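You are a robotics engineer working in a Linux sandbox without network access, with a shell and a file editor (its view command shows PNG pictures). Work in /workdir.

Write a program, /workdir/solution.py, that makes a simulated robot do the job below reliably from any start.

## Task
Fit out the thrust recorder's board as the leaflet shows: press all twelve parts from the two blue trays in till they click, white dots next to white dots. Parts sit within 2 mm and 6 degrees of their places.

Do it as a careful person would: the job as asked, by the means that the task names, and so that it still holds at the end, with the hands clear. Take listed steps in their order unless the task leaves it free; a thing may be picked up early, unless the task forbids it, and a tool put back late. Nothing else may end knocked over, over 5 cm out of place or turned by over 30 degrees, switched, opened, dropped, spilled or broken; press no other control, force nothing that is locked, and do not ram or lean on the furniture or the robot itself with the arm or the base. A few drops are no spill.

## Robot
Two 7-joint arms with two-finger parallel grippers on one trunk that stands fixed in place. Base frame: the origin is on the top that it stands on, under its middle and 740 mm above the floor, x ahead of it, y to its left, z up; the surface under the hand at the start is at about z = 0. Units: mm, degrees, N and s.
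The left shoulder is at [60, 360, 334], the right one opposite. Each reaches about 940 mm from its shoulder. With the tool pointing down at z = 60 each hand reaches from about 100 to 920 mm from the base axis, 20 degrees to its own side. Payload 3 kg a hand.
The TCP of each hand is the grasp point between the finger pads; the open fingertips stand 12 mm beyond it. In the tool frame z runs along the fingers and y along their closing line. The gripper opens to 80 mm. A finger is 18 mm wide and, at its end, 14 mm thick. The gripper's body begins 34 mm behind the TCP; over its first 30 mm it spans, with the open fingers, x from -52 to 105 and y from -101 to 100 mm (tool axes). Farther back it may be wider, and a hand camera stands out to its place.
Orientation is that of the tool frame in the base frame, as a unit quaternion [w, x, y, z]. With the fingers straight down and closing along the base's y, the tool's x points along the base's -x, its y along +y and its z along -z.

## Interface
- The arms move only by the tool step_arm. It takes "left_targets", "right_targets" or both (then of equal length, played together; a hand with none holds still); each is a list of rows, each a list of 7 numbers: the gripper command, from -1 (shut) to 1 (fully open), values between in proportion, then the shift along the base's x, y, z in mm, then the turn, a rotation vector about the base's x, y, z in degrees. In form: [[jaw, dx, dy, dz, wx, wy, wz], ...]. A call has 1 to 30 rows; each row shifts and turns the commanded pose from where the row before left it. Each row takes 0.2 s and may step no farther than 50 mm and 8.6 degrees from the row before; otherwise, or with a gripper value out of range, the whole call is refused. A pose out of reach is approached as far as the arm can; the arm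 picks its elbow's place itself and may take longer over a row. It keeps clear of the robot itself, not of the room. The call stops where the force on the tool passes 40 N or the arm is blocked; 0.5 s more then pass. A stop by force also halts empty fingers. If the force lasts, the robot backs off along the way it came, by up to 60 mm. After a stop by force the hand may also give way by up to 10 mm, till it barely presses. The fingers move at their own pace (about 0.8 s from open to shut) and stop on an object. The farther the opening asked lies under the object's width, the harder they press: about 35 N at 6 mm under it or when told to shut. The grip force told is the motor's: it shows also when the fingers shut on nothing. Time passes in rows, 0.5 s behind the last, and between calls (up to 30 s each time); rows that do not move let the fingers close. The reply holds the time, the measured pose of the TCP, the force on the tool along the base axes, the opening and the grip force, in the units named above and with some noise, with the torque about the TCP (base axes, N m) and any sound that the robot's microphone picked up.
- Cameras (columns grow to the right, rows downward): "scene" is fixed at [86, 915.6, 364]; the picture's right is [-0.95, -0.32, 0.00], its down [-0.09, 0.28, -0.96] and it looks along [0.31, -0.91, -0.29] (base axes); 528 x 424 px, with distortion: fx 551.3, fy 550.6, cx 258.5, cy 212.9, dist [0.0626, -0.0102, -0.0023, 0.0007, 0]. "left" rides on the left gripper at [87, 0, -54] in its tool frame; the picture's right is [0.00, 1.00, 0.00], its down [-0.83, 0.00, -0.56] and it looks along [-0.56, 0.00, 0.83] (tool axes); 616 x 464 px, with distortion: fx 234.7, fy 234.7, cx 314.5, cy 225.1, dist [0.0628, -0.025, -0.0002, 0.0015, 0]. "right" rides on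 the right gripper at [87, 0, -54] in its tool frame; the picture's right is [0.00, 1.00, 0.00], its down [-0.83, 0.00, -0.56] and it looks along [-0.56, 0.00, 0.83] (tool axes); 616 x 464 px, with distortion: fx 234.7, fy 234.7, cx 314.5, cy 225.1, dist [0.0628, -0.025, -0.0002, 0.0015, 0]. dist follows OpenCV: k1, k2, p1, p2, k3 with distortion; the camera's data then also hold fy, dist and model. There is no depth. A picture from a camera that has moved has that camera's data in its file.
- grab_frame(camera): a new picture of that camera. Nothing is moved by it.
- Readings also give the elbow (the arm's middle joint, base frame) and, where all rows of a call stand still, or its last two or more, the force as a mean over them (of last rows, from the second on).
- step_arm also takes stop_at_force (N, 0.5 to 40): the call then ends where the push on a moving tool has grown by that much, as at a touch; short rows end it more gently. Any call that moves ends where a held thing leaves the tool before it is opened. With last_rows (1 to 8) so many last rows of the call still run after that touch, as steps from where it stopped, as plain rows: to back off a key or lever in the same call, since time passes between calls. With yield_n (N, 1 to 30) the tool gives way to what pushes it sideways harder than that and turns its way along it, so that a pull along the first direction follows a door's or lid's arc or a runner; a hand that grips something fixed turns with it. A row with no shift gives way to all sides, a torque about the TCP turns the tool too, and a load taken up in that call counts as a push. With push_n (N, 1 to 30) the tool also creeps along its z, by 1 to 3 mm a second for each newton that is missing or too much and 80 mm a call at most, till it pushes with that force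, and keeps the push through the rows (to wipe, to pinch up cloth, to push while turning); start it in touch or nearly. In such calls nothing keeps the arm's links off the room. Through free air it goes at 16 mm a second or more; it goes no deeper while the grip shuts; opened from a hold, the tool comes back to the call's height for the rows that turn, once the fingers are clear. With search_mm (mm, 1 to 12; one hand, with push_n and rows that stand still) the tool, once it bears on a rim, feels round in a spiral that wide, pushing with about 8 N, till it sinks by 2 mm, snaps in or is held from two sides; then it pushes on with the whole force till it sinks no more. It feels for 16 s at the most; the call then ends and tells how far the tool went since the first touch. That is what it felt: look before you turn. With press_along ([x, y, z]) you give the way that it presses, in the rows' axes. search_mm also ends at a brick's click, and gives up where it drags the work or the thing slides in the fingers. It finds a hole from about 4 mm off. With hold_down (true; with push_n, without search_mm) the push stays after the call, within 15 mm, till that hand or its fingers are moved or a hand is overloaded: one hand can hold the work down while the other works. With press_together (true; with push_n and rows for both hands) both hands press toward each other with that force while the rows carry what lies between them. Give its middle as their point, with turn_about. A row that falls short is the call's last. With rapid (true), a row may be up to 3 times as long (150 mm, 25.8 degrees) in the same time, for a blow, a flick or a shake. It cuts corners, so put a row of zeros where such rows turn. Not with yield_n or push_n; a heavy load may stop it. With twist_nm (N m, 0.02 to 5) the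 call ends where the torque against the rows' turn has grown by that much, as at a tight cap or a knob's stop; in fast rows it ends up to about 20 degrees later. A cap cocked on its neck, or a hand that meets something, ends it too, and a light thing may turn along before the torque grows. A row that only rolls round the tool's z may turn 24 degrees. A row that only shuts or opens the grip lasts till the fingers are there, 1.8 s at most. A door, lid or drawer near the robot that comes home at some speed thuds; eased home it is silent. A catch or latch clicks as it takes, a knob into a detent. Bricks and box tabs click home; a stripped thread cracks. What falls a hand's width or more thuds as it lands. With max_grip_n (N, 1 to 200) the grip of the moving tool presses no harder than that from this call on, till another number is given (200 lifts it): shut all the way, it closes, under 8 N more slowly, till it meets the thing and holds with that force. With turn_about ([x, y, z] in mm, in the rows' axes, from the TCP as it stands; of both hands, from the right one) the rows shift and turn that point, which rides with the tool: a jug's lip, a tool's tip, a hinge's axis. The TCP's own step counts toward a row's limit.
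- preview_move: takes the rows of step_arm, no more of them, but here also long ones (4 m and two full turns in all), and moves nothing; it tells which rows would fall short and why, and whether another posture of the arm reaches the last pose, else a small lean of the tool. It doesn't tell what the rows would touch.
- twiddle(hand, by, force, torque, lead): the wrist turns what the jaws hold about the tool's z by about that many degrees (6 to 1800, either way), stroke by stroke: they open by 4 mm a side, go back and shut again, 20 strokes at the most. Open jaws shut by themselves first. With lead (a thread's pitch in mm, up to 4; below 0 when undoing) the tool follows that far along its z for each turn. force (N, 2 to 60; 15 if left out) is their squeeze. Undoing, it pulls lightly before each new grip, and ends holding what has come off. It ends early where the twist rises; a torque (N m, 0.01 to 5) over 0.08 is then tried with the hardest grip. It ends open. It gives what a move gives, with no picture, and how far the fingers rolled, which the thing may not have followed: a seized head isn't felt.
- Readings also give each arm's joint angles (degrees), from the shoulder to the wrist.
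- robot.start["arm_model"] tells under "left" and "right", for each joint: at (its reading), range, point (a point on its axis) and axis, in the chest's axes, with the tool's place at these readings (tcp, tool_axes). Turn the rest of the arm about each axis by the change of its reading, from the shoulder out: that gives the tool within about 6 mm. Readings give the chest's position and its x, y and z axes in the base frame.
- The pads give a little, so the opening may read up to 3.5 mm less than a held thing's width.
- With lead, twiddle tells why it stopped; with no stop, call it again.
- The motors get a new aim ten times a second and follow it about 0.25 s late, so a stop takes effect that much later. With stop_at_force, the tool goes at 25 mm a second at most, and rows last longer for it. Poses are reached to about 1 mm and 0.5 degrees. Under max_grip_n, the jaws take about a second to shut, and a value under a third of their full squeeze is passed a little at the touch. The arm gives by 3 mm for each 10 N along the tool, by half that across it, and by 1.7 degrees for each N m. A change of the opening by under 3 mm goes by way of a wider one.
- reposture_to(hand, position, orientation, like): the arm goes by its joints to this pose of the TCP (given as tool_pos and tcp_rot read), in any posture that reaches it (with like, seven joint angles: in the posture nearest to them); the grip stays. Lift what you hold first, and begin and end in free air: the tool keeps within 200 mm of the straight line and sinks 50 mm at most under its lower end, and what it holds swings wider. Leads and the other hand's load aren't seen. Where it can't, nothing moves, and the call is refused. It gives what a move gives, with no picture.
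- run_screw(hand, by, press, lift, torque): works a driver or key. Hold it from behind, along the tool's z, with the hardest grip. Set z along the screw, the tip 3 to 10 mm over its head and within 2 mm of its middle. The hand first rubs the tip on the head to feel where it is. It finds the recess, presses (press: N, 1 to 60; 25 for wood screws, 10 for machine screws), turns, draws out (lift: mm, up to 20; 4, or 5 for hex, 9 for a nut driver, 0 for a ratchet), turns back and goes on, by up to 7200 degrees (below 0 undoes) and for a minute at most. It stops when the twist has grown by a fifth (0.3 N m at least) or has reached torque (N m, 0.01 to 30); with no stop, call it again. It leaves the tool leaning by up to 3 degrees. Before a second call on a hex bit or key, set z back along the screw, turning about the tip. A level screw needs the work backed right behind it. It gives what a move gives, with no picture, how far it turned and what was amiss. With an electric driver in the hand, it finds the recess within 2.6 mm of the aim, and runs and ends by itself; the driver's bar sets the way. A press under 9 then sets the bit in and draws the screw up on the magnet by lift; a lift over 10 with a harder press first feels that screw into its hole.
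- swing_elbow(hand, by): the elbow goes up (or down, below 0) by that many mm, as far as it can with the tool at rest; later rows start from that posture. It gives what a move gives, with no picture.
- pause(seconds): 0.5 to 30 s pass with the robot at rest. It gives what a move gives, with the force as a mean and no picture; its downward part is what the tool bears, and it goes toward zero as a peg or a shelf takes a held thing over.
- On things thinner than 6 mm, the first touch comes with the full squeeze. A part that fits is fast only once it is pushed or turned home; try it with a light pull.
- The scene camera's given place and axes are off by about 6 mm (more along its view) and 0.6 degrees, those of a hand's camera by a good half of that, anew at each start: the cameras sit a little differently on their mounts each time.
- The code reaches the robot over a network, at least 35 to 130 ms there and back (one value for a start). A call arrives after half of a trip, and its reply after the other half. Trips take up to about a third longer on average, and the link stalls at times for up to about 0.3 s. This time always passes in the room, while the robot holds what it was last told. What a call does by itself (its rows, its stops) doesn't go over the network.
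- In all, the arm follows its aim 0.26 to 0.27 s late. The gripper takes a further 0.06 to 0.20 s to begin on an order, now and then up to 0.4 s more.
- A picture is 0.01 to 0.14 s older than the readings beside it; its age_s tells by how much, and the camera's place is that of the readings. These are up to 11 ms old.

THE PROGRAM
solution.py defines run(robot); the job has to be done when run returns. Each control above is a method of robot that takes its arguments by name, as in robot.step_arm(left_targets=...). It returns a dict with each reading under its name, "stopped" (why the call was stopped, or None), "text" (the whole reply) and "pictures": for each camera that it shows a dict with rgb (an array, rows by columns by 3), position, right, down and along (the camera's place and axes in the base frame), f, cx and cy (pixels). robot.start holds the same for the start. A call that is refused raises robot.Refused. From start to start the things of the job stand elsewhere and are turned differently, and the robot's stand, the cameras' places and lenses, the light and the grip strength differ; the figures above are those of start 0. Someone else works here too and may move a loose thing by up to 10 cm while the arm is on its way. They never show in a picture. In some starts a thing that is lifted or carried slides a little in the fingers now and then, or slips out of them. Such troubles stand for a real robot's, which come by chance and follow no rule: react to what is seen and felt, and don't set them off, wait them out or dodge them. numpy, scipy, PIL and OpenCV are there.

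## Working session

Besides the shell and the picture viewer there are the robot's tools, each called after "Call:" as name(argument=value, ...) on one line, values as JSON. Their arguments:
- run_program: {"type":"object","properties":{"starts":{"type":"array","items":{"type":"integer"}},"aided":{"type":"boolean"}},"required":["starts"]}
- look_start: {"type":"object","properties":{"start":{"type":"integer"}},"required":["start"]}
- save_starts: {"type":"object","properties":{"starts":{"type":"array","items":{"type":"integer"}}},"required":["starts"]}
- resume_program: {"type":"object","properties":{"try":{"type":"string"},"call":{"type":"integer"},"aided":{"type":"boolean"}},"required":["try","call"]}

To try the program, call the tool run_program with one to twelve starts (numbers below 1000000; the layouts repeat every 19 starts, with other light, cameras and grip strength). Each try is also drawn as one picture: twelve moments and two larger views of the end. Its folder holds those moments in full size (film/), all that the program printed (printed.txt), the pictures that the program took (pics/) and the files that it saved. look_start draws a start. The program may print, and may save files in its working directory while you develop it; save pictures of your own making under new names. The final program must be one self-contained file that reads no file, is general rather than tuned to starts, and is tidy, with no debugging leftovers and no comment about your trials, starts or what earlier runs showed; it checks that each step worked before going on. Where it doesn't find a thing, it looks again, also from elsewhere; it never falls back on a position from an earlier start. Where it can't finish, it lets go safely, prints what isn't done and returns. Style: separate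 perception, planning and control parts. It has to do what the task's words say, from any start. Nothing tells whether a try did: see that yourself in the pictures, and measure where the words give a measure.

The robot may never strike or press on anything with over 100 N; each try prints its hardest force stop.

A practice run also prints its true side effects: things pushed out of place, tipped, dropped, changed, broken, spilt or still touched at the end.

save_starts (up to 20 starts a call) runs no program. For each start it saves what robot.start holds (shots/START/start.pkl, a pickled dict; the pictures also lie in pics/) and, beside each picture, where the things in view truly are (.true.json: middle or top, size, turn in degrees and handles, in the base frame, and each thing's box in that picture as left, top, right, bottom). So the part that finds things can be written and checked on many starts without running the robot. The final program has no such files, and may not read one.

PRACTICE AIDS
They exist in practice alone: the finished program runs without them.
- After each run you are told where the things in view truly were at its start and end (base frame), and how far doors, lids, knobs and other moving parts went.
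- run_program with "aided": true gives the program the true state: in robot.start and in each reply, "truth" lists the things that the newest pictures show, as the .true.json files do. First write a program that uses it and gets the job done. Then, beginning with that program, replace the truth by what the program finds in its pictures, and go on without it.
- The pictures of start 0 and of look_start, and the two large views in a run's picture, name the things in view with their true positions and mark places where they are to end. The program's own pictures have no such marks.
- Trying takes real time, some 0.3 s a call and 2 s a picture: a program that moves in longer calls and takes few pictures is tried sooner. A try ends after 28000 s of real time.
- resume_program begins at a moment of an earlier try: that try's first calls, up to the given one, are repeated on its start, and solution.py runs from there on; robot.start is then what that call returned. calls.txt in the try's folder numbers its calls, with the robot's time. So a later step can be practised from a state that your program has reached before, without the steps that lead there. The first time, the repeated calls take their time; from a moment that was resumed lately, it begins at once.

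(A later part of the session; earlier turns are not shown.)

```bash
cd /workdir; cat src/r_arm.py src/s_scout.py
```

```text
# ======================================================================================================================
# Control: one arm
# ======================================================================================================================

class Setback(Exception):
    """A step did not work out; the message tells how."""


class Load:
    """A part in a hand: the hold that was taken, the part's pose in the tool's frame and the width that the jaws read."""

    def __init__(self, kind, hold, grip, width):
        self.kind, self.hold, self.grip, self.width = kind, hold, grip, width


Pressing = collections.namedtuple('Pressing', 'clicked contact height')  # heights over the goal: first and last touch


def rows_along(start, way, jaw, pace=45., turn=8.):
    """Rows of step_arm that lead through the poses."""
    rows = []
    for pose in way:
        twist = start.twist_to(pose)
        count = int(np.ceil(max(norm(twist[:3]) / pace, norm(twist[3:]) / turn, 1)))
        rows += [[jaw, *map(float, twist / count)]] * count
        start = pose
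    return rows


class Arm:
    """One arm with its hand and its camera. Every move is laid out from where the hand is measured to be."""

    EMPTY_WIDTH = 1.5

    def __init__(self, robot, name, readings):
        self.robot, self.name, self.readings = robot, name, readings
        self.opening, self.load = FULL_OPENING, None
        self.mount, self.table_z, self.clicks = Pose(), 0., 0
        self.eye = self.pose.inv() @ View(robot.start['pictures'][name]).told

    def reading(self, what):
        return self.readings[f'{self.name}_{what}']

    @property
    def pose(self):
        return Pose(self.reading('tool_pos'), Rotation.from_quat(np.roll(self.reading('tcp_rot'), -1)).as_matrix())

    @property
    def width(self):
        return float(self.reading('gripper_width'))

    @property
    def force(self):
        return np.array(self.reading('ft_force'), float)

    @property
    def jaw(self):
        return float(np.clip(2 * self.opening / FULL_OPENING - 1, -1, 1))

    @property
    def body(self):
        """The boxes of the hand and of what it holds, in the tool's frame."""
        boxes = hand_boxes(round(self.width))
        return boxes + Boxes.between(*self.load.kind.shape.bounds).at(self.load.grip) if self.load else boxes

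    def still(self, count):
        return [[self.jaw, 0, 0, 0, 0, 0, 0]] * count

    def play(self, rows, **options):
        """Runs the rows; gives the reason if they were stopped."""
        for begin in range(0, len(rows), 30):
            self.readings.update(self.robot.step_arm(**{f'{self.name}_targets': rows[begin:begin + 30]}, **options))
            self.clicks += any(line.startswith('heard') and 'snap' in line for line in self.readings['text'].splitlines())
            self.check_load()
            if self.readings['stopped']:
                return self.readings['stopped']
        return None

    def check_load(self):
        load = self.load
        if load and self.width < self.EMPTY_WIDTH:
            self.load = None
            raise Setback(f'the {load.kind.name} slipped out of the {self.name} hand')
        if load and abs(self.width - load.width) > 3:
            load.width = self.width
            raise Setback(f'the {load.kind.name} has turned in the {self.name} hand')

    def step(self, shift, rest=2):
        """Shifts the aim of the hand, whether or not the hand can follow it."""
        return self.play([[self.jaw, *map(float, shift), 0, 0, 0]] + self.still(rest))

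    def follow(self, way, pace=45., rest=1):
        """Moves through free air. What the arm had given under a load is made up in a second move."""
        stopped = self.play(rows_along(self.pose, way, self.jaw, pace) + self.still(rest))
        if not stopped and 3 < norm(way[-1].p - self.pose.p) < 15:
            stopped = self.play(rows_along(self.pose, way[-1:], self.jaw, pace) + self.still(rest))
        miss = self.pose.twist_to(way[-1])
        if stopped or norm(miss[:3]) > 5 or norm(miss[3:]) > 4:
            raise Setback(f'the {self.name} hand did not get where it was sent ({stopped or "out of reach"})')

    def settle(self, pose, back, within=.5):
        """Comes exactly to a pose. The joints stick a little, so each correction comes in anew from `back`."""
        self.follow([pose.shifted(back), pose], 15.)
        for _ in range(4):
            miss = self.pose.twist_to(pose)
            if norm(np.cross(miss[:3], unit(back))) < within and norm(miss[:3]) < 1.2 and norm(miss[3:]) < .6:
                break
            self.follow([pose.shifted(back), pose.shifted(back), pose.shifted(back / 2), pose])

    def feel(self, shift, force):
        """Moves slowly by the shift, or till it meets that force; tells whether it met it."""
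        return bool(self.play(rows_along(self.pose, [self.pose.shifted(shift)], self.jaw, 3.), stop_at_force=force))

    def ease_in(self, pose, direction, distance, force):
        """Lines up short of a pose and feels its way there along a direction. Gives how far short it was stopped."""
        self.settle(pose.shifted(-distance * direction), -5 * direction)
        for _ in range(2):
            left = (pose.p - self.pose.p) @ direction
            if left > .5 and self.feel(left * direction, force):
                self.step(-.4 * direction)
                break
        return (pose.p - self.pose.p) @ direction

    def set_opening(self, opening):
        if opening != self.opening:
            self.opening = opening
            self.play(self.still(2))

    def grip(self, kind, pose, hold):
        """Shuts the fingers on a part. They centre it and square it up, but leave it where it is along their pads."""
        self.set_opening(0)
        self.play(self.still(2))
        if not max(hold.width - 3.5, self.EMPTY_WIDTH) < self.width < hold.width + 1.5:
            self.set_opening(max(hold.opening, self.width + 4))
            raise Setback(f'the {self.name} hand did not get a proper hold of the {kind.name}')
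        grip = hold.tool.inv()
        off = (self.pose.inv() @ pose).p - grip.p
        self.load = Load(kind, hold, grip.shifted(off * [1, 0, 1]), self.width)

    def release(self, wider=0):
        hold, self.load = self.load.hold, None
        self.set_opening(max(hold.opening, self.width + 4) + wider)

    def leave(self):
        self.follow(approach(self.pose), 14., 2)

    def press(self, goal, entry, step, limit):
        """Pushes down in small steps till something clicks or resists, and eases off.

        `goal` is the tool's pose with the part home, `entry` how far above that the part meets its socket.
        """
        self.settle(goal.shifted((entry + 3) * Z), 4 * Z, .35)
        aim, clicks, contact = self.pose.p[2], self.clicks, -np.inf
        while self.clicks == clicks and aim > goal.p[2] - 14:
            stopped, aim = self.step(-step * Z), aim - step
            height, force = self.pose.p[2] - goal.p[2], self.force[2]
            contact = max(contact, height) if force > 2.5 else -np.inf
            if stopped or force > (min(limit, 11) if height > entry else limit):
                break
        if self.clicks > clicks and limit > 10:
            self.step(-step * Z)
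            aim -= step
        height = self.pose.p[2] - goal.p[2]
        self.step(.8 * max(self.pose.p[2] - aim, 0) * Z)
        return Pressing(self.clicks > clicks, contact, height)

    def preview(self, way):
        """Asks the robot about these poses: whether the arm gets through them, and whether any way leads to the last."""
        way = way[::-1][::int(np.ceil(len(way) / 30))][::-1]
        rows = rows_along(self.pose, way, self.jaw, 1e4, 1e4)
        try:
            text = self.robot.preview_move(**{f'{self.name}_targets': rows})['text']
        except self.robot.Refused:
            return False, True
        return 'every row' in text, 'no clear posture' not in text

    def reaches(self, poses):
        """Asks whether the arm gets to these poses one after the other, rising between them."""
        marks = [self.pose]
        for pose in poses:
            marks += marks_between(marks[-1], pose, 160)[1:]
        return self.preview(through(self.name, marks, pace=400., turn=60.))[0]

    def look(self):
        """A new view from the hand's camera, with the hand itself masked out."""
        view = View(self.robot.grab_frame(camera=self.name)['pictures'][self.name], self.mount)
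        view.hand, view.tool = self.name, view.told @ self.eye.inv()
        return view.without(Shape(finger_solids(self.width) + HAND_SOLIDS[:1]), view.tool)


# ======================================================================================================================
# Control: two arms in one room
# ======================================================================================================================

class Hands:
    """Moves the hands about the scene. While one works, the other waits high up at its side."""

    def __init__(self, robot, scene):
        readings = dict(robot.start)
        self.arms = {hand: Arm(robot, hand, readings) for hand in SHOULDERS}
        self.scene, self.active = scene, 'left'

    def try_travel(self, arm, goal, room=0.):
        """Takes a hand to a pose that leaves it so much room, if there is a way; tells whether it did."""
        other = self.arms[other_hand(arm.name)]
        obstacles = self.scene.obstacles() + other.body.at(other.pose)
        if arm.body.at(goal).gap(obstacles) > room:
            for way in routes(arm.name, arm.pose, goal, arm.body, obstacles):
                is_open, has_hope = arm.preview(way)
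                if is_open:
                    arm.follow(way, 30. if arm.load else 45., 2)
                if is_open or not has_hope:
                    return is_open
        return False

    def travel(self, arm, goal):
        if not self.try_travel(arm, goal):
            raise Setback(f'there is no way for the {arm.name} hand to {goal.p.round()}')

    def park(self, arm):
        goal = parking_pose(arm.name, self.scene.board)
        if norm(goal.p - arm.pose.p) > 40 and not self.try_travel(arm, goal):
            self.unwind(arm, goal)

    def unwind(self, arm, goal):
        """Brings an arm whose joints are in the way back to the posture that it started in."""
        arm.follow([arm.pose.at_height(max(arm.pose.p[2], 330))])
        arm.readings.update(arm.robot.reposture_to(
            hand=arm.name, position=goal.p.tolist(), orientation=np.roll(Rotation.from_matrix(goal.R).as_quat(), 1).tolist(),
            like=list(arm.robot.start[f'{arm.name}_joint angles'])))

    def park_both(self):
        for arm in sorted(self.arms.values(), key=lambda arm: side_of(arm.name) * arm.pose.p[1]):
            self.park(arm)

    def rise(self):
        """Takes both hands straight up from where they start, and aside."""
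        for arm in self.arms.values():
            arm.follow([arm.pose.at_height(max(arm.pose.p[2], 400))])
        self.park_both()

    def engage(self, hand):
        """Makes room for a hand; gives its arm."""
        self.park(self.arms[other_hand(hand)])
        self.active = hand
        if self.scene.board:
            self.scene.board = self.scene.board.at_height(self.arms[hand].table_z)
        return self.arms[hand]


# ======================================================================================================================
# Control: looking about
# ======================================================================================================================

class Scout:
    """Takes the cameras to where they are needed and keeps the scene up to date."""

    SURE_LIKENESS, LEAST_LIKENESS = .32, .24

    def __init__(self, hands, scene):
        self.hands, self.scene = hands, scene

    def view_from(self, hand, poses):
        """A view from the first of the poses that the hand can get to, in a list; an empty one if it gets to none."""
        arm = self.hands.engage(hand)
        return [arm.look()] if any(self.hands.try_travel(arm, pose, 4.) for pose in poses) else []

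    def views_from_above(self, ys):
        return [view for y in ys for view in self.view_from('left' if y > 0 else 'right', overhead_poses(y))]

    def plain(self, view):
        return in_plain_light(view, view.outline(BOARD_BASE, self.scene.board))

    def look_at(self, place, misfit, hands):
        """A close view of a place, from the direction with the least misfit that one of the hands can manage; or None."""
        tools = {hand: self.hands.arms[hand].pose for hand in hands}
        liked = min(hands, key=lambda hand: easiest_strain(hand, place) + .5 * (hand != self.hands.active))
        for hand, pose in itertools.islice(close_poses(self.scene, tools, place, misfit, liked), 16):
            for view in self.view_from(hand, [pose]):
                return self.plain(view)
        return None

    def spot_board(self, views):
        """Searches views from above for the board; tells whether one shows it clearly."""
        likeness, board = max((search_board(view, self.scene.seated) for view in views), key=first, default=(0, None))
        if likeness > self.LEAST_LIKENESS:
            self.scene.board = board
        return likeness > self.SURE_LIKENESS + .04

    def get_bearings(self):
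        """Finds the board and the leaflet, and by the board each camera's true place on its hand."""
        views = []
        for ys in ((80, -80), (-200, 200), (0, 320)):
            views += self.views_from_above(ys)
            if self.spot_board(views):
                break
        if self.scene.board is None:
            raise Setback('the board is nowhere to be seen')
        self.scene.note_leaflet(Overview(views, self.scene.board), 15.)
        for hand in (self.hands.active, other_hand(self.hands.active)):
            self.calibrate(hand)

    def calibrate(self, hand):
        arm = self.hands.arms[hand]
        for _ in range(3):
            views = [view for poses in calibration_poses(hand, self.scene.board) for view in self.view_from(hand, poses)]
            table_z = self.feel_table_height(arm)
            if len(views) >= 3 and abs(table_z) < 3:
                mount, board, misfit = calibrate(views, self.scene.board.at_height(table_z))
                if misfit < 2:
                    arm.mount, arm.table_z, self.scene.board = mount, board.p[2], board
                    return
            self.spot_board(self.view_from(hand, overhead_poses(self.scene.board.p[1])))
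        raise Setback(f'the views of the {hand} camera do not agree')

    def feel_table_height(self, arm):
        """The table's height as this arm has it, by a light touch on the empty socket in the middle of the board."""
        socket = min(SOCKETS, key=lambda socket: norm(socket.seat.p))
        arm.set_opening(0)
        for tool in pushing_tools(self.scene, socket, arm.name, SOCKET_Z):
            if self.hands.try_travel(arm, approach(tool)[1]):
                arm.follow(approach(tool)[:1], 15.)
                arm.feel(-22 * Z, 3.)
                arm.play(arm.still(2))
                height = arm.pose.p[2] - FINGER_REACH - SOCKET_Z
                arm.leave()
                return height
        return 0.

    def survey(self):
        """Looks the whole table over."""
        middle, side = self.scene.board.p[1], side_of(self.hands.active)
        ys = [middle + side * offset for offset in (70, 240, 410, -70, -240, -410)]
        views = self.views_from_above(sorted(ys, key=lambda y: side * y <= 0))
        near = sorted(views, key=lambda view: abs(view.camera.p[1] - middle))[:2]
        if not (self.follow_board(near[0]) or self.spot_board(near)):
            self.spot_board(views)
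        self.scene.note_all(Overview(views, self.scene.board))

    def follow_board(self, view, least=SURE_LIKENESS):
        """Refines the board's pose by a view; tells whether the view shows it about where it was."""
        likeness, board = track_board(view, self.scene.board, self.scene.seated)
        if likeness > least:
            table_z = self.hands.arms[view.hand].table_z
            self.scene.board = fit_board(view, board.at_height(table_z), self.scene.seated)[0]
        return likeness > least

    def find(self, kind):
        """A loose part of a kind, looked at closely. If none is where the survey had one, the table is surveyed anew."""
        for is_fresh in (False, True):
            if is_fresh:
                self.survey()
            for part in sorted(self.scene.parts, key=lambda part: (part.pose is None, not part.is_likely)):
                if kind in part.kinds and part in self.scene.parts and not part.views:
                    self.examine(part)
                if part.views and part.kind is kind and part in self.scene.parts:
                    return part
        raise Setback(f'no {kind.name} is to be seen')

    def examine(self, part):
        """Finds what a part is and how it lies, and the same for its neighbours. If nothing is there, it is struck off."""
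        scene, hands, place = self.scene, list(SHOULDERS), part.place
        taken, views, finding = [], [], None
        while len(taken) < (4 if finding else 2) and len(views) < (2 if finding and finding.margin > .03 else 3):
            view = self.look_at(place, new_angle_on(place, finding, taken), hands)
            if view is None:
                break
            taken, hands = taken + [view], [view.hand]
            better = recognise(part.kinds, views + [view], place, scene.floor_at(place), scene.known(part), 7 if finding else 10)
            if better:
                views, finding, place = views + [view], better, better.pose(better.kind.shape.middle)
        if len(views) < 2:
            scene.parts.remove(part)
            return
        scene.note_part(part, finding, views)
        for other in list(scene.parts):
            if other in scene.parts and other.pose is None and other.is_likely and norm(other.place - part.place) < 70:
                finding = recognise(other.kinds, views, other.place, scene.floor_at(other.place), scene.known())
                if finding:
                    scene.note_part(other, finding, [])

    def confirm(self, part, arm):
        """Makes sure, from just above a part, that it is still there; and finds its pose as this arm has it."""
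        views = [view for view in part.views if view.hand == arm.name] + [self.plain(arm.look())]
        pose, strength = refit(part.kind, views, part.pose, self.scene.known(part), [2, 2, .3, .1, .1, 2])
        if strength < 1 or norm(pose.p - part.pose.p) > 5:
            part.forget()
            raise Setback(f'the {part.kind.name} is no longer where it was')
        part.identify(part.kind, pose, views)

    def check_grip(self, arm):
        """Finds how the held part sits in the hand now. Gives the view, without the part."""
        view, load = arm.look(), arm.load
        load.grip = fit_grip(view.unmasked(), load.kind, load.grip)
        return view.without(load.kind.shape, view.tool @ load.grip)

    def shows_seated(self, view, socket, seat):
        pose = self.scene.board @ seat
        found, strength = refit(socket.kind, [view], pose, self.scene.known(), [2, 2, .3, .1, .1, 3])
        return strength > 0 and norm(found.p - pose.p) < 2.5 and socket.kind.turn_between(found, pose) < 8

    def check_seated(self, arm, socket, seat):
        """Makes sure that a part has stayed in its socket; in doubt, by further looks."""
        views, place = [self.plain(arm.look())], self.scene.board(seat.p)
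        while not self.shows_seated(views[-1], socket, seat):
            view = self.look_at(place, new_angle_on(place, None, views), [arm.name]) if len(views) < 3 else None
            if view is None:
                raise Setback(f'the {socket.kind.name} is not seen in its socket')
            self.follow_board(view)
            views.append(view)
```

```bash
cd /workdir; cat src/t_job.py dev/z_log.py dev/replay.py
```

```text
# ======================================================================================================================
# Control: the job
# ======================================================================================================================

# For each kind: how high over its seat it meets the socket, the step to press by and the most force. Under the knob
# there is a push button, so it gets the lightest touch.
PRESSES = {kind: (SHAFT_Z - kind.seat_z, .8, 6.) if kind is KNOB else (PIN_LENGTH, 1.2, 19.) for kind in KINDS}


class Fitter:
    """Fits the parts in the leaflet's order."""

    ATTEMPTS = 9
    HOVER_Z = 46.
    AIM_OFFSETS = ((0, 0), (0, 0), (1.5, 0), (-1.5, 0), (0, 1.2), (0, -1.2), (3, 0), (-3, 0))

    def __init__(self, robot):
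        self.robot, self.scene = robot, Scene()
        self.hands = Hands(robot, self.scene)
        self.scout = Scout(self.hands, self.scene)
        self.failed_tools = []

    def work(self):
        self.hands.rise()
        self.scout.get_bearings()
        self.scout.survey()
        for socket in SOCKETS:
            self.fit(socket)
        self.hands.park_both()

    def fit(self, socket):
        must_recover = False
        for _ in range(self.ATTEMPTS):
            try:
                if must_recover:
                    self.make_safe()
                    self.scout.survey()
                    must_recover = False
                self.advance(socket)
            except (Setback, self.robot.Refused) as setback:
                print(f'{socket.label}: {setback}')
                must_recover = True
            if socket in self.scene.seated:
                return
        raise Setback(f'giving up on {socket.label}')

    def advance(self, socket):
        """Seats a part, or else brings it a step nearer to that."""
        part = self.scout.find(socket.kind)
        is_upright = upper_side(part.kind, part.pose)[2] > .7
        main = self.try_directly if is_upright else self.try_by_handover
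        if not (main(part, socket) or self.try_moving(part) or self.try_dragging(part)):
            raise Setback(f'there is no way to take the {part.kind.name}')

    def is_untried(self, hand, tool):
        gaps = [tool.twist_to(other) for name, other in self.failed_tools if name == hand]
        return all(norm(gap[:3]) > 2.5 or norm(gap[3:]) > 10 for gap in gaps)

    def can_take(self, hand, tool, *later):
        return self.is_untried(hand, tool) and self.hands.engage(hand).reaches([tool, *later])

    def try_directly(self, part, socket):
        for hand, hold, end in direct_plans(self.scene, part, socket, self.hands.active):
            if self.can_take(hand, part.pose @ hold.tool, end):
                self.seat(self.pick(hand, part, hold), socket)
                return True
        return False

    def try_by_handover(self, part, socket):
        for hand, giver, taker, meeting, ends in handover_plans(self.scene, part, socket):
            other = self.hands.arms[other_hand(hand)]
            if self.can_take(hand, part.pose @ giver.tool, meeting @ giver.tool) and other.reaches([meeting @ taker.tool] + ends):
                self.hand_over(self.pick(hand, part, giver), other, taker, meeting)
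                if seat_choices(self.scene, socket, other.name, other.load.grip, taker.opening):
                    self.seat(other, socket)
                else:
                    self.put_down(other)
                return True
        return False

    def try_moving(self, part):
        for hand, hold in move_plans(self.scene, part):
            if self.can_take(hand, part.pose @ hold.tool):
                self.put_down(self.pick(hand, part, hold))
                return True
        return False

    def try_dragging(self, part):
        for hand, tool, shift in drag_plans(self.scene, part):
            if self.can_take(hand, tool):
                self.drag(hand, part, tool, shift)
                return True
        return False

    def come_down_on(self, hand, part, tool, opening, force):
        """Takes a hand to a pose given in a part's frame. Gives the arm and how far above that pose it was stopped."""
        arm = self.hands.engage(hand)
        arm.set_opening(opening)
        self.failed_tools.append((hand, part.pose @ tool))
        self.hands.travel(arm, approach(part.pose @ tool)[1])
        self.scout.confirm(part, arm)
        return arm, arm.ease_in(part.pose @ tool, -Z, 12., force)

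    def pick(self, hand, part, hold):
        arm, short = self.come_down_on(hand, part, hold.tool, hold.opening, 5.)
        if short > 2:
            raise Setback(f'the fingers met something above the {part.kind.name}')
        arm.grip(part.kind, part.pose, hold)
        self.scene.parts.remove(part)
        self.failed_tools.pop()
        arm.leave()
        return arm

    def drag(self, hand, part, tool, shift):
        arm, _ = self.come_down_on(hand, part, part.pose.inv() @ tool.shifted(-3 * Z), 0, 3.)
        arm.step(-2 * Z)
        before = arm.pose.p
        arm.feel(shift, 14.)
        part.forget(arm.pose.p - before)
        arm.leave()

    def hand_over(self, one, other, taker, meeting):
        """One hand holds its part up at the meeting pose, and the other takes it by the top."""
        self.hands.travel(one, meeting @ one.load.grip.inv())
        self.scout.check_grip(one)
        kind, pose = one.load.kind, one.pose @ one.load.grip
        other.set_opening(taker.opening + 2)
        views = []
        for stations in HANDOVER_STATIONS:
            if not any(self.hands.try_travel(other, pose @ taker.tool @ Pose(station), 3.) for station in stations):
                raise Setback(f'the {other.name} hand cannot get at the {kind.name}')
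            views.append(other.look().unmasked())
        pose, facing = fit_offered(kind, views[1:], pose)
        tool = pose @ taker.tool
        if other.ease_in(tool, tool.R[:, 2], 8., 3.) > 2.5:
            raise Setback(f'the {other.name} hand met something before the {kind.name}')
        other.grip(kind, pose, taker)
        other.load.grip = other.load.grip @ facing
        one.release(4)
        one.follow([one.pose @ Pose(-70 * Z)], 15.)
        other.play(other.still(1))
        self.hands.engage(other.name)

    def hover(self, arm, socket):
        """Brings the held part over its socket. Gives the seat, in the board's frame, that it is lined up with."""
        scene, load = self.scene, arm.load
        choices = seat_choices(scene, socket, arm.name, load.grip, load.hold.opening, arm.pose)
        for _, seat in choices[:6]:
            if self.hands.try_travel(arm, (scene.board @ seat).at_height(self.HOVER_Z) @ load.grip.inv()):
                return seat
        raise Setback(f'the {load.kind.name} cannot be brought to its socket as it is held')

    def line_up(self, arm, socket):
        """Hovers till one view shows both the part and the board where they are taken to be. Gives the seat."""
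        least = Scout.SURE_LIKENESS
        for _ in range(5):
            seat = self.hover(arm, socket)
            planned = self.scene.board @ seat @ arm.load.grip.inv()
            if not self.scout.follow_board(self.scout.check_grip(arm), least):
                self.scout.spot_board(self.scout.view_from(arm.name, overhead_poses(self.scene.board.p[1])))
                least = Scout.LEAST_LIKENESS
                continue
            change = planned.twist_to(self.scene.board @ seat @ arm.load.grip.inv())
            if norm(change[:3]) < 3 and norm(change[3:]) < 3:
                return seat
        raise Setback(f'the {socket.kind.name} could not be lined up with its socket')

    def seat(self, arm, socket):
        """Presses the held part home. If it stays on top, it is lined up anew and tried a little to one side."""
        kind = socket.kind
        entry = PRESSES[kind][0]
        for along, across in self.AIM_OFFSETS:
            seat = self.line_up(arm, socket)
            goal = self.scene.board @ seat @ arm.load.grip.inv()
            pressing = arm.press(goal.shifted(rot(Z * yaw_of(goal)) @ [along, across, 0]), *PRESSES[kind])
            if pressing.clicked or (pressing.height < min(pressing.contact, entry) - 1.5 and pressing.contact > entry - 2.5):
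                arm.release()
                arm.leave()
                if not pressing.clicked:
                    self.push_home(arm, socket)
                self.scout.check_seated(arm, socket, seat)
                self.scene.seated.append(socket)
                return
            if 1 < abs(pressing.contact - entry) < 3.5:
                arm.load.grip = arm.load.grip.shifted((entry - pressing.contact) * arm.pose.R[2])
            arm.follow([arm.pose.at_height(goal.p[2] + self.HOVER_Z - kind.seat_z)], 8.)
        raise Setback(f'the {kind.name} does not go in')

    def push_home(self, arm, socket):
        """Presses on a part whose pins are in but that has not clicked, with the shut fingertips."""
        kind, (entry, step, limit) = socket.kind, PRESSES[socket.kind]
        arm.set_opening(0)
        for tool in pushing_tools(self.scene, socket, arm.name, kind.seat_z + kind.height_in_the_middle):
            if self.hands.try_travel(arm, approach(tool)[1]):
                pressing = arm.press(tool, entry, step, 1.4 * limit)
                arm.leave()
                if pressing.clicked or pressing.height < .8:
                    return
                break
        raise Setback(f'the {kind.name} sticks half way in')

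    def put_down(self, arm):
        """Sets the held part down where there is room round it."""
        self.hands.engage(arm.name)
        load = arm.load
        for goal in resting_tools(self.scene, arm.name, arm.pose, load.kind, load.grip, load.hold):
            if arm.reaches([goal]) and self.hands.try_travel(arm, approach(goal)[1]):
                lying = goal @ load.grip
                self.scout.check_grip(arm)
                arm.follow(approach(lying @ load.grip.inv())[:1], 15.)
                arm.feel(-24 * Z, 3.)
                self.scene.parts.insert(0, Part((load.kind,), lying(load.kind.shape.middle)))
                arm.release(4)
                arm.leave()
                return
        raise Setback(f'there is no room to put the {load.kind.name} down')

    def make_safe(self):
        """Draws the hands back from whatever they are at, puts down what they hold and parks them."""
        arms = sorted(self.hands.arms.values(), key=lambda arm: arm.load is not None)
        for arm, other in zip(arms, arms[::-1]):
            if arm.body.at(arm.pose).gap(other.body.at(other.pose), 40.) < 40:
                arm.follow([arm.pose @ Pose(-90 * Z)], 15.)
            elif arm.body.at(arm.pose).bottom() < self.HOVER_Z - 8:
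                arm.leave()
        for arm in arms:
            if arm.load:
                self.put_down(arm)
        self.hands.park_both()

    def give_up(self):
        for _ in range(3):
            try:
                self.make_safe()
                return
            except (Setback, self.robot.Refused) as setback:
                print(f'while letting go: {setback}')


def run(robot):
    fitter = Fitter(robot)
    try:
        fitter.work()
    except (Setback, robot.Refused) as setback:
        print(setback)
        fitter.give_up()
    left = [socket.label for socket in SOCKETS if socket not in fitter.scene.seated]
    print(f'not done: {", ".join(left)}' if left else 'all twelve parts are in')


# ---- development only ----
import pickle, time, traceback, os, sys
np.set_printoptions(precision=2,suppress=True,linewidth=200)
REPLAY=globals().get('REPLAY')
LOG=sys.stdout if REPLAY else open('log.txt','w')
class Spy:
    def __init__(s,robot):
        s.r=robot; s.start=robot.start; s.Refused=robot.Refused; s.n=0; s.truth=[]; s.rec=None if REPLAY else open('rec.pkl','wb'); s.t=0; s.note('start',{},robot.start)
    def note(s,name,k,r):
        if isinstance(r,dict):
            s.truth=r.get('truth') or s.truth; s.t=r.get('t',s.t)
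            r={**r,'pictures':{c:{**p,'rgb':cv2.imencode('.png',p['rgb'])[1]} for c,p in r.get('pictures',{}).items() if name in('start','grab_frame')}} if s.rec else r
        if s.rec: pickle.dump((name,k,r),s.rec); s.rec.flush()
    def __getattr__(s,n):
        def f(**k):
            s.n+=1
            try: r=getattr(s.r,n)(**k)
            except s.Refused as e: s.note(n,k,str(e)); log('   REFUSED',n,str(e)[:150]); raise
            s.note(n,k,r)
            if n=='preview_move':
                if 'every row' not in r['text']: log('   pv',r['text'].split()[0],r['text'].split('(row')[-1].replace('(1 is at the shoulder)','').replace(' reaches the last pose','').split('; it does')[0][:110])
            else:
                if r.get('stopped'): log('   stop',str(r['stopped']).replace('the force on the tool changed by as much as was asked','TOUCH').split('; the commanded')[0][11:170])
                for l in r['text'].split('\n'):
                    if l.startswith('heard'): log('  ',l)
            return r
        return f
def log(*a): print('%4d'%SPY.n,*a,file=LOG,flush=True)
def P(p): return '%s y%.0f t%.0f'%(p.p.round(1),yaw_of(p),angle_between(-p.R[:,2],Z))
def truth_near(kind,pose):
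    c=pose(kind.shape.middle); T=[t for t in SPY.truth if t['name'].split()[-1] in kind.name or t['name'].split()[1] in kind.name]
    T=[t for t in T if norm(c-t['centre'])<25]
    if not T: return ''
    t=min(T,key=lambda t:norm(c-t['centre'])); return 'TRUE d%s dyaw %.0f tilt %s'%((c-t['centre']).round(1),wrap(heading(pose.R[:,0])-t['yaw']),t['tilt'])
def after(owner,name,tell,before=None):
    old=owner[name] if isinstance(owner,dict) else getattr(owner,name)
    def new(*a,**k):
        t=time.process_time(); b=before(*a,**k) if before else None
        try: r=old(*a,**k)
        except Setback as e:
            if not hasattr(e,'told'): e.told=1; log('!!! SETBACK in',name,e)
            raise
        s=tell(r,b,*a,**k) if tell else None; t=time.process_time()-t
        if s: log(name,s,'(%.0fs)'%t if t>4 else '')
        return r
    if isinstance(owner,dict): owner[name]=new
    else: setattr(owner,name,new)
G=globals()
after(G,'search_board',lambda r,b,*a:'%.2f %s %.0f'%(r[0],r[1].p.round(),heading(r[1].R[:,0])))
after(G,'calibrate',lambda r,b,v,*a:'%d views %s %s board %s %.1f misfit %.2f'%(len(v),r[0].p,rotvec(r[0].R),r[1].p,heading(r[1].R[:,0]),r[2]))
after(G,'recognise',lambda r,b,k,v,pl,*a:'%dv '%len(v)+('None %s %s'%(k[0].name,pl.round()) if r is None else '%s %s y%.0f up%s low%.1f s%.1f m%.2f %s'%(r.kind.name,r.pose(r.kind.shape.middle).round(1),heading(r.pose.R[:,0]),r.pose.R[2].round(1),lowest(r.kind,r.pose),r.strength,r.margin,truth_near(r.kind,r.pose))))
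after(G,'refit',lambda r,b,k,v,p,*a:'%dv %s s%.1f %s'%(len(v),p.twist_to(r[0])[[0,1,2,5]].round(1),r[1],truth_near(k,r[0])))
after(G,'fit_grip',lambda r,b,v,k,g:'%s marks %s %s'%(g.twist_to(r).round(1),[round(sum(c.marks(k,v.tool@r@Pose(R=rot(Z*t))) for c in gather([v],(v.tool@r)(k.shape.middle),k.radius+3,()))) for t in(0,180)],truth_near(k,v.tool@r)))
after(G,'fit_offered',lambda r,b,k,v,p:'%s facing %.0f'%(p.twist_to(r[0]).round(1),heading(r[1].R[:,0])))
_tb=track_board
def track_board(*a):
    r=_tb(*a); G['LIKE']=r[0]; return r
after(Scout,'follow_board',lambda r,b,s,*a:'%s %.2f %s'%(r,LIKE,b.twist_to(s.scene.board)[[0,1,2,5]].round(1)),lambda s,*a:s.scene.board)
after(Scene,'note_all',lambda r,b,s,o:'leaflet %s trays %s\n      '%(s.leaflet.p.round(),[t.p[:2].round().tolist() for t in s.trays])+' '.join('%s%s%s'%(p.kind.name[:4],p.place[:2].round().astype(int).tolist(),'' if p.is_likely else '?') for p in s.parts))
after(Fitter,'advance',None,lambda s,k:log('=====',k.label,'t=%.0f cpu=%.0f'%(SPY.t,time.process_time())))
after(Fitter,'pick',None,lambda s,h,p,o:log('pick',h,P(p.pose@o.tool),'in part',o.tool.p.round(1),'open',o.opening,'cost %.1f'%o.cost))
after(Fitter,'drag',None,lambda s,h,p,t,sh:log('drag',h,P(t),sh))
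after(Fitter,'hand_over',None,lambda s,a,b,t,m:log('hand_over',m.p,P(m@t.tool)))
after(Fitter,'put_down',lambda r,b,s,a:str(s.scene.parts[0].place.round()))
after(Fitter,'make_safe',lambda *a:'done')
after(Scout,'feel_table_height',lambda r,b,s,a:'%.2f'%r)
after(Fitter,'push_home',lambda *a:'ok')
after(Hands,'unwind',lambda r,b,s,a,g:a.name)
after(Arm,'ease_in',lambda r,b,a,p,*x:'short %.1f off %s F %s'%(r,((a.pose.p-p.p)@p.R).round(1),a.force))
after(Arm,'grip',lambda r,b,a,k,p,h:'w %.1f/%.1f F %s'%(a.width,h.width,a.force))
STEPS=[]
after(Arm,'step',lambda r,b,a,*x:STEPS.append((a.pose.p,a.force)))
after(Arm,'press',lambda r,b,a,g,*x:'%s c%.1f h%.1f %s '%(*r,P(g))+' '.join('%.1f/%.0f'%(p[2]-g.p[2],f[2]) for p,f in STEPS)+' side %s F %s'%(((STEPS[-2][0]-g.p)@g.R)[:2].round(1),(STEPS[-2][1]@g.R)[:2].round()),lambda *a:STEPS.clear())
for _n in('find','get_bearings','survey','confirm','check_seated'): after(Scout,_n,None)
for _n in('fit','seat'): after(Fitter,_n,None)
_run=run
def run(robot):
    global SPY
    SPY=Spy(robot)
    try: _run(SPY)
    except Exception: log(traceback.format_exc()); raise
    log('END t=%.0f cpu=%.0f'%(SPY.t,time.process_time()))
"""replay(run, upto) re-runs the present code on a recorded try; gives the Fitter at that call."""
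import lib
lib.REPLAY=True
exec(compile(open('/workdir/dev/z_log.py').read(),'z_log','exec'),lib.__dict__)
from lib import *
class _S: n=0; truth=[]; t=0
lib.SPY=_S(); lib.LOG=open(os.devnull,'w')
class Done(BaseException): pass
def records(run):
    R=[]
    with open(run+'/rec.pkl','rb') as f:
        while True:
            try: R.append(pickle.load(f))
            except EOFError: return R
def unpack(r): return {**r,'pictures':{c:{**p,'rgb':cv2.imdecode(p['rgb'],1)} for c,p in r['pictures'].items()}}
def rundir(s): return s if '/' in str(s) else sorted(glob.glob(f'/workdir/runs/*_start{s}'))[-1]
class Fake:
    class Refused(Exception): pass
    def __init__(s,run,upto): s.R=records(rundir(run)); s.start=unpack(s.R[0][2]); s.i=0; s.upto=upto
    def __getattr__(s,n):
        def f(**k):
            s.i+=1
            if s.i>s.upto or s.i>=len(s.R): raise Done
            if s.R[s.i][0]!=n: print('DIVERGED at',s.i,n,s.R[s.i][0]); raise Done
            r=s.R[s.i][2]
            if isinstance(r,str): raise s.Refused(r)
            return unpack(r)
        return f
def replay(run,upto=10**9,quiet=True):
    lib.SPY=Spy(Fake(run,upto)); f=Fitter(lib.SPY)
    if not quiet: lib.LOG=sys.stdout
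    try: f.work()
    except Done: pass
    return f
def grabbed(run,mount):
    """all views of a recorded run, by call number"""
    R=records(rundir(run)); st=unpack(R[0][2]); V={}; rd=dict(st)
    class Rb:
        start=st
        def grab_frame(s,camera): return s.r
    rb=Rb(); A={h:Arm(rb,h,rd) for h in SHOULDERS}
    for h in A: A[h].mount=mount[h]
    class Lazy(dict):
        def __missing__(s,n):
            k=n
            while R[k][0]!='step_arm': k-=1
            rd.update(R[k][2]); rb.r=unpack(R[n][2]); v=A[R[n][1]['camera']].look(); v.truth=rb.r.get('truth'); v.width=A[v.hand].width; return v
    return Lazy(),R
def logged(run):
    import re
    L=[l for l in open(rundir(run)+'/log.txt') if ' calibrate ' in l]; R=records(rundir(run)); M={}; B={}
    for l in L:
        a=[np.array(x.split(),float) for x in re.findall(r'\[([^\]]*)\]',l)]; n=int(l.split()[0])
        while R[n][0]!='grab_frame': n-=1
        h=R[n][1]['camera']; M[h]=Pose(a[0],rot(a[1])); B[h]=Pose(a[2],rot(Z*float(l.split(']')[-1].split()[0])))
    return M,B
```

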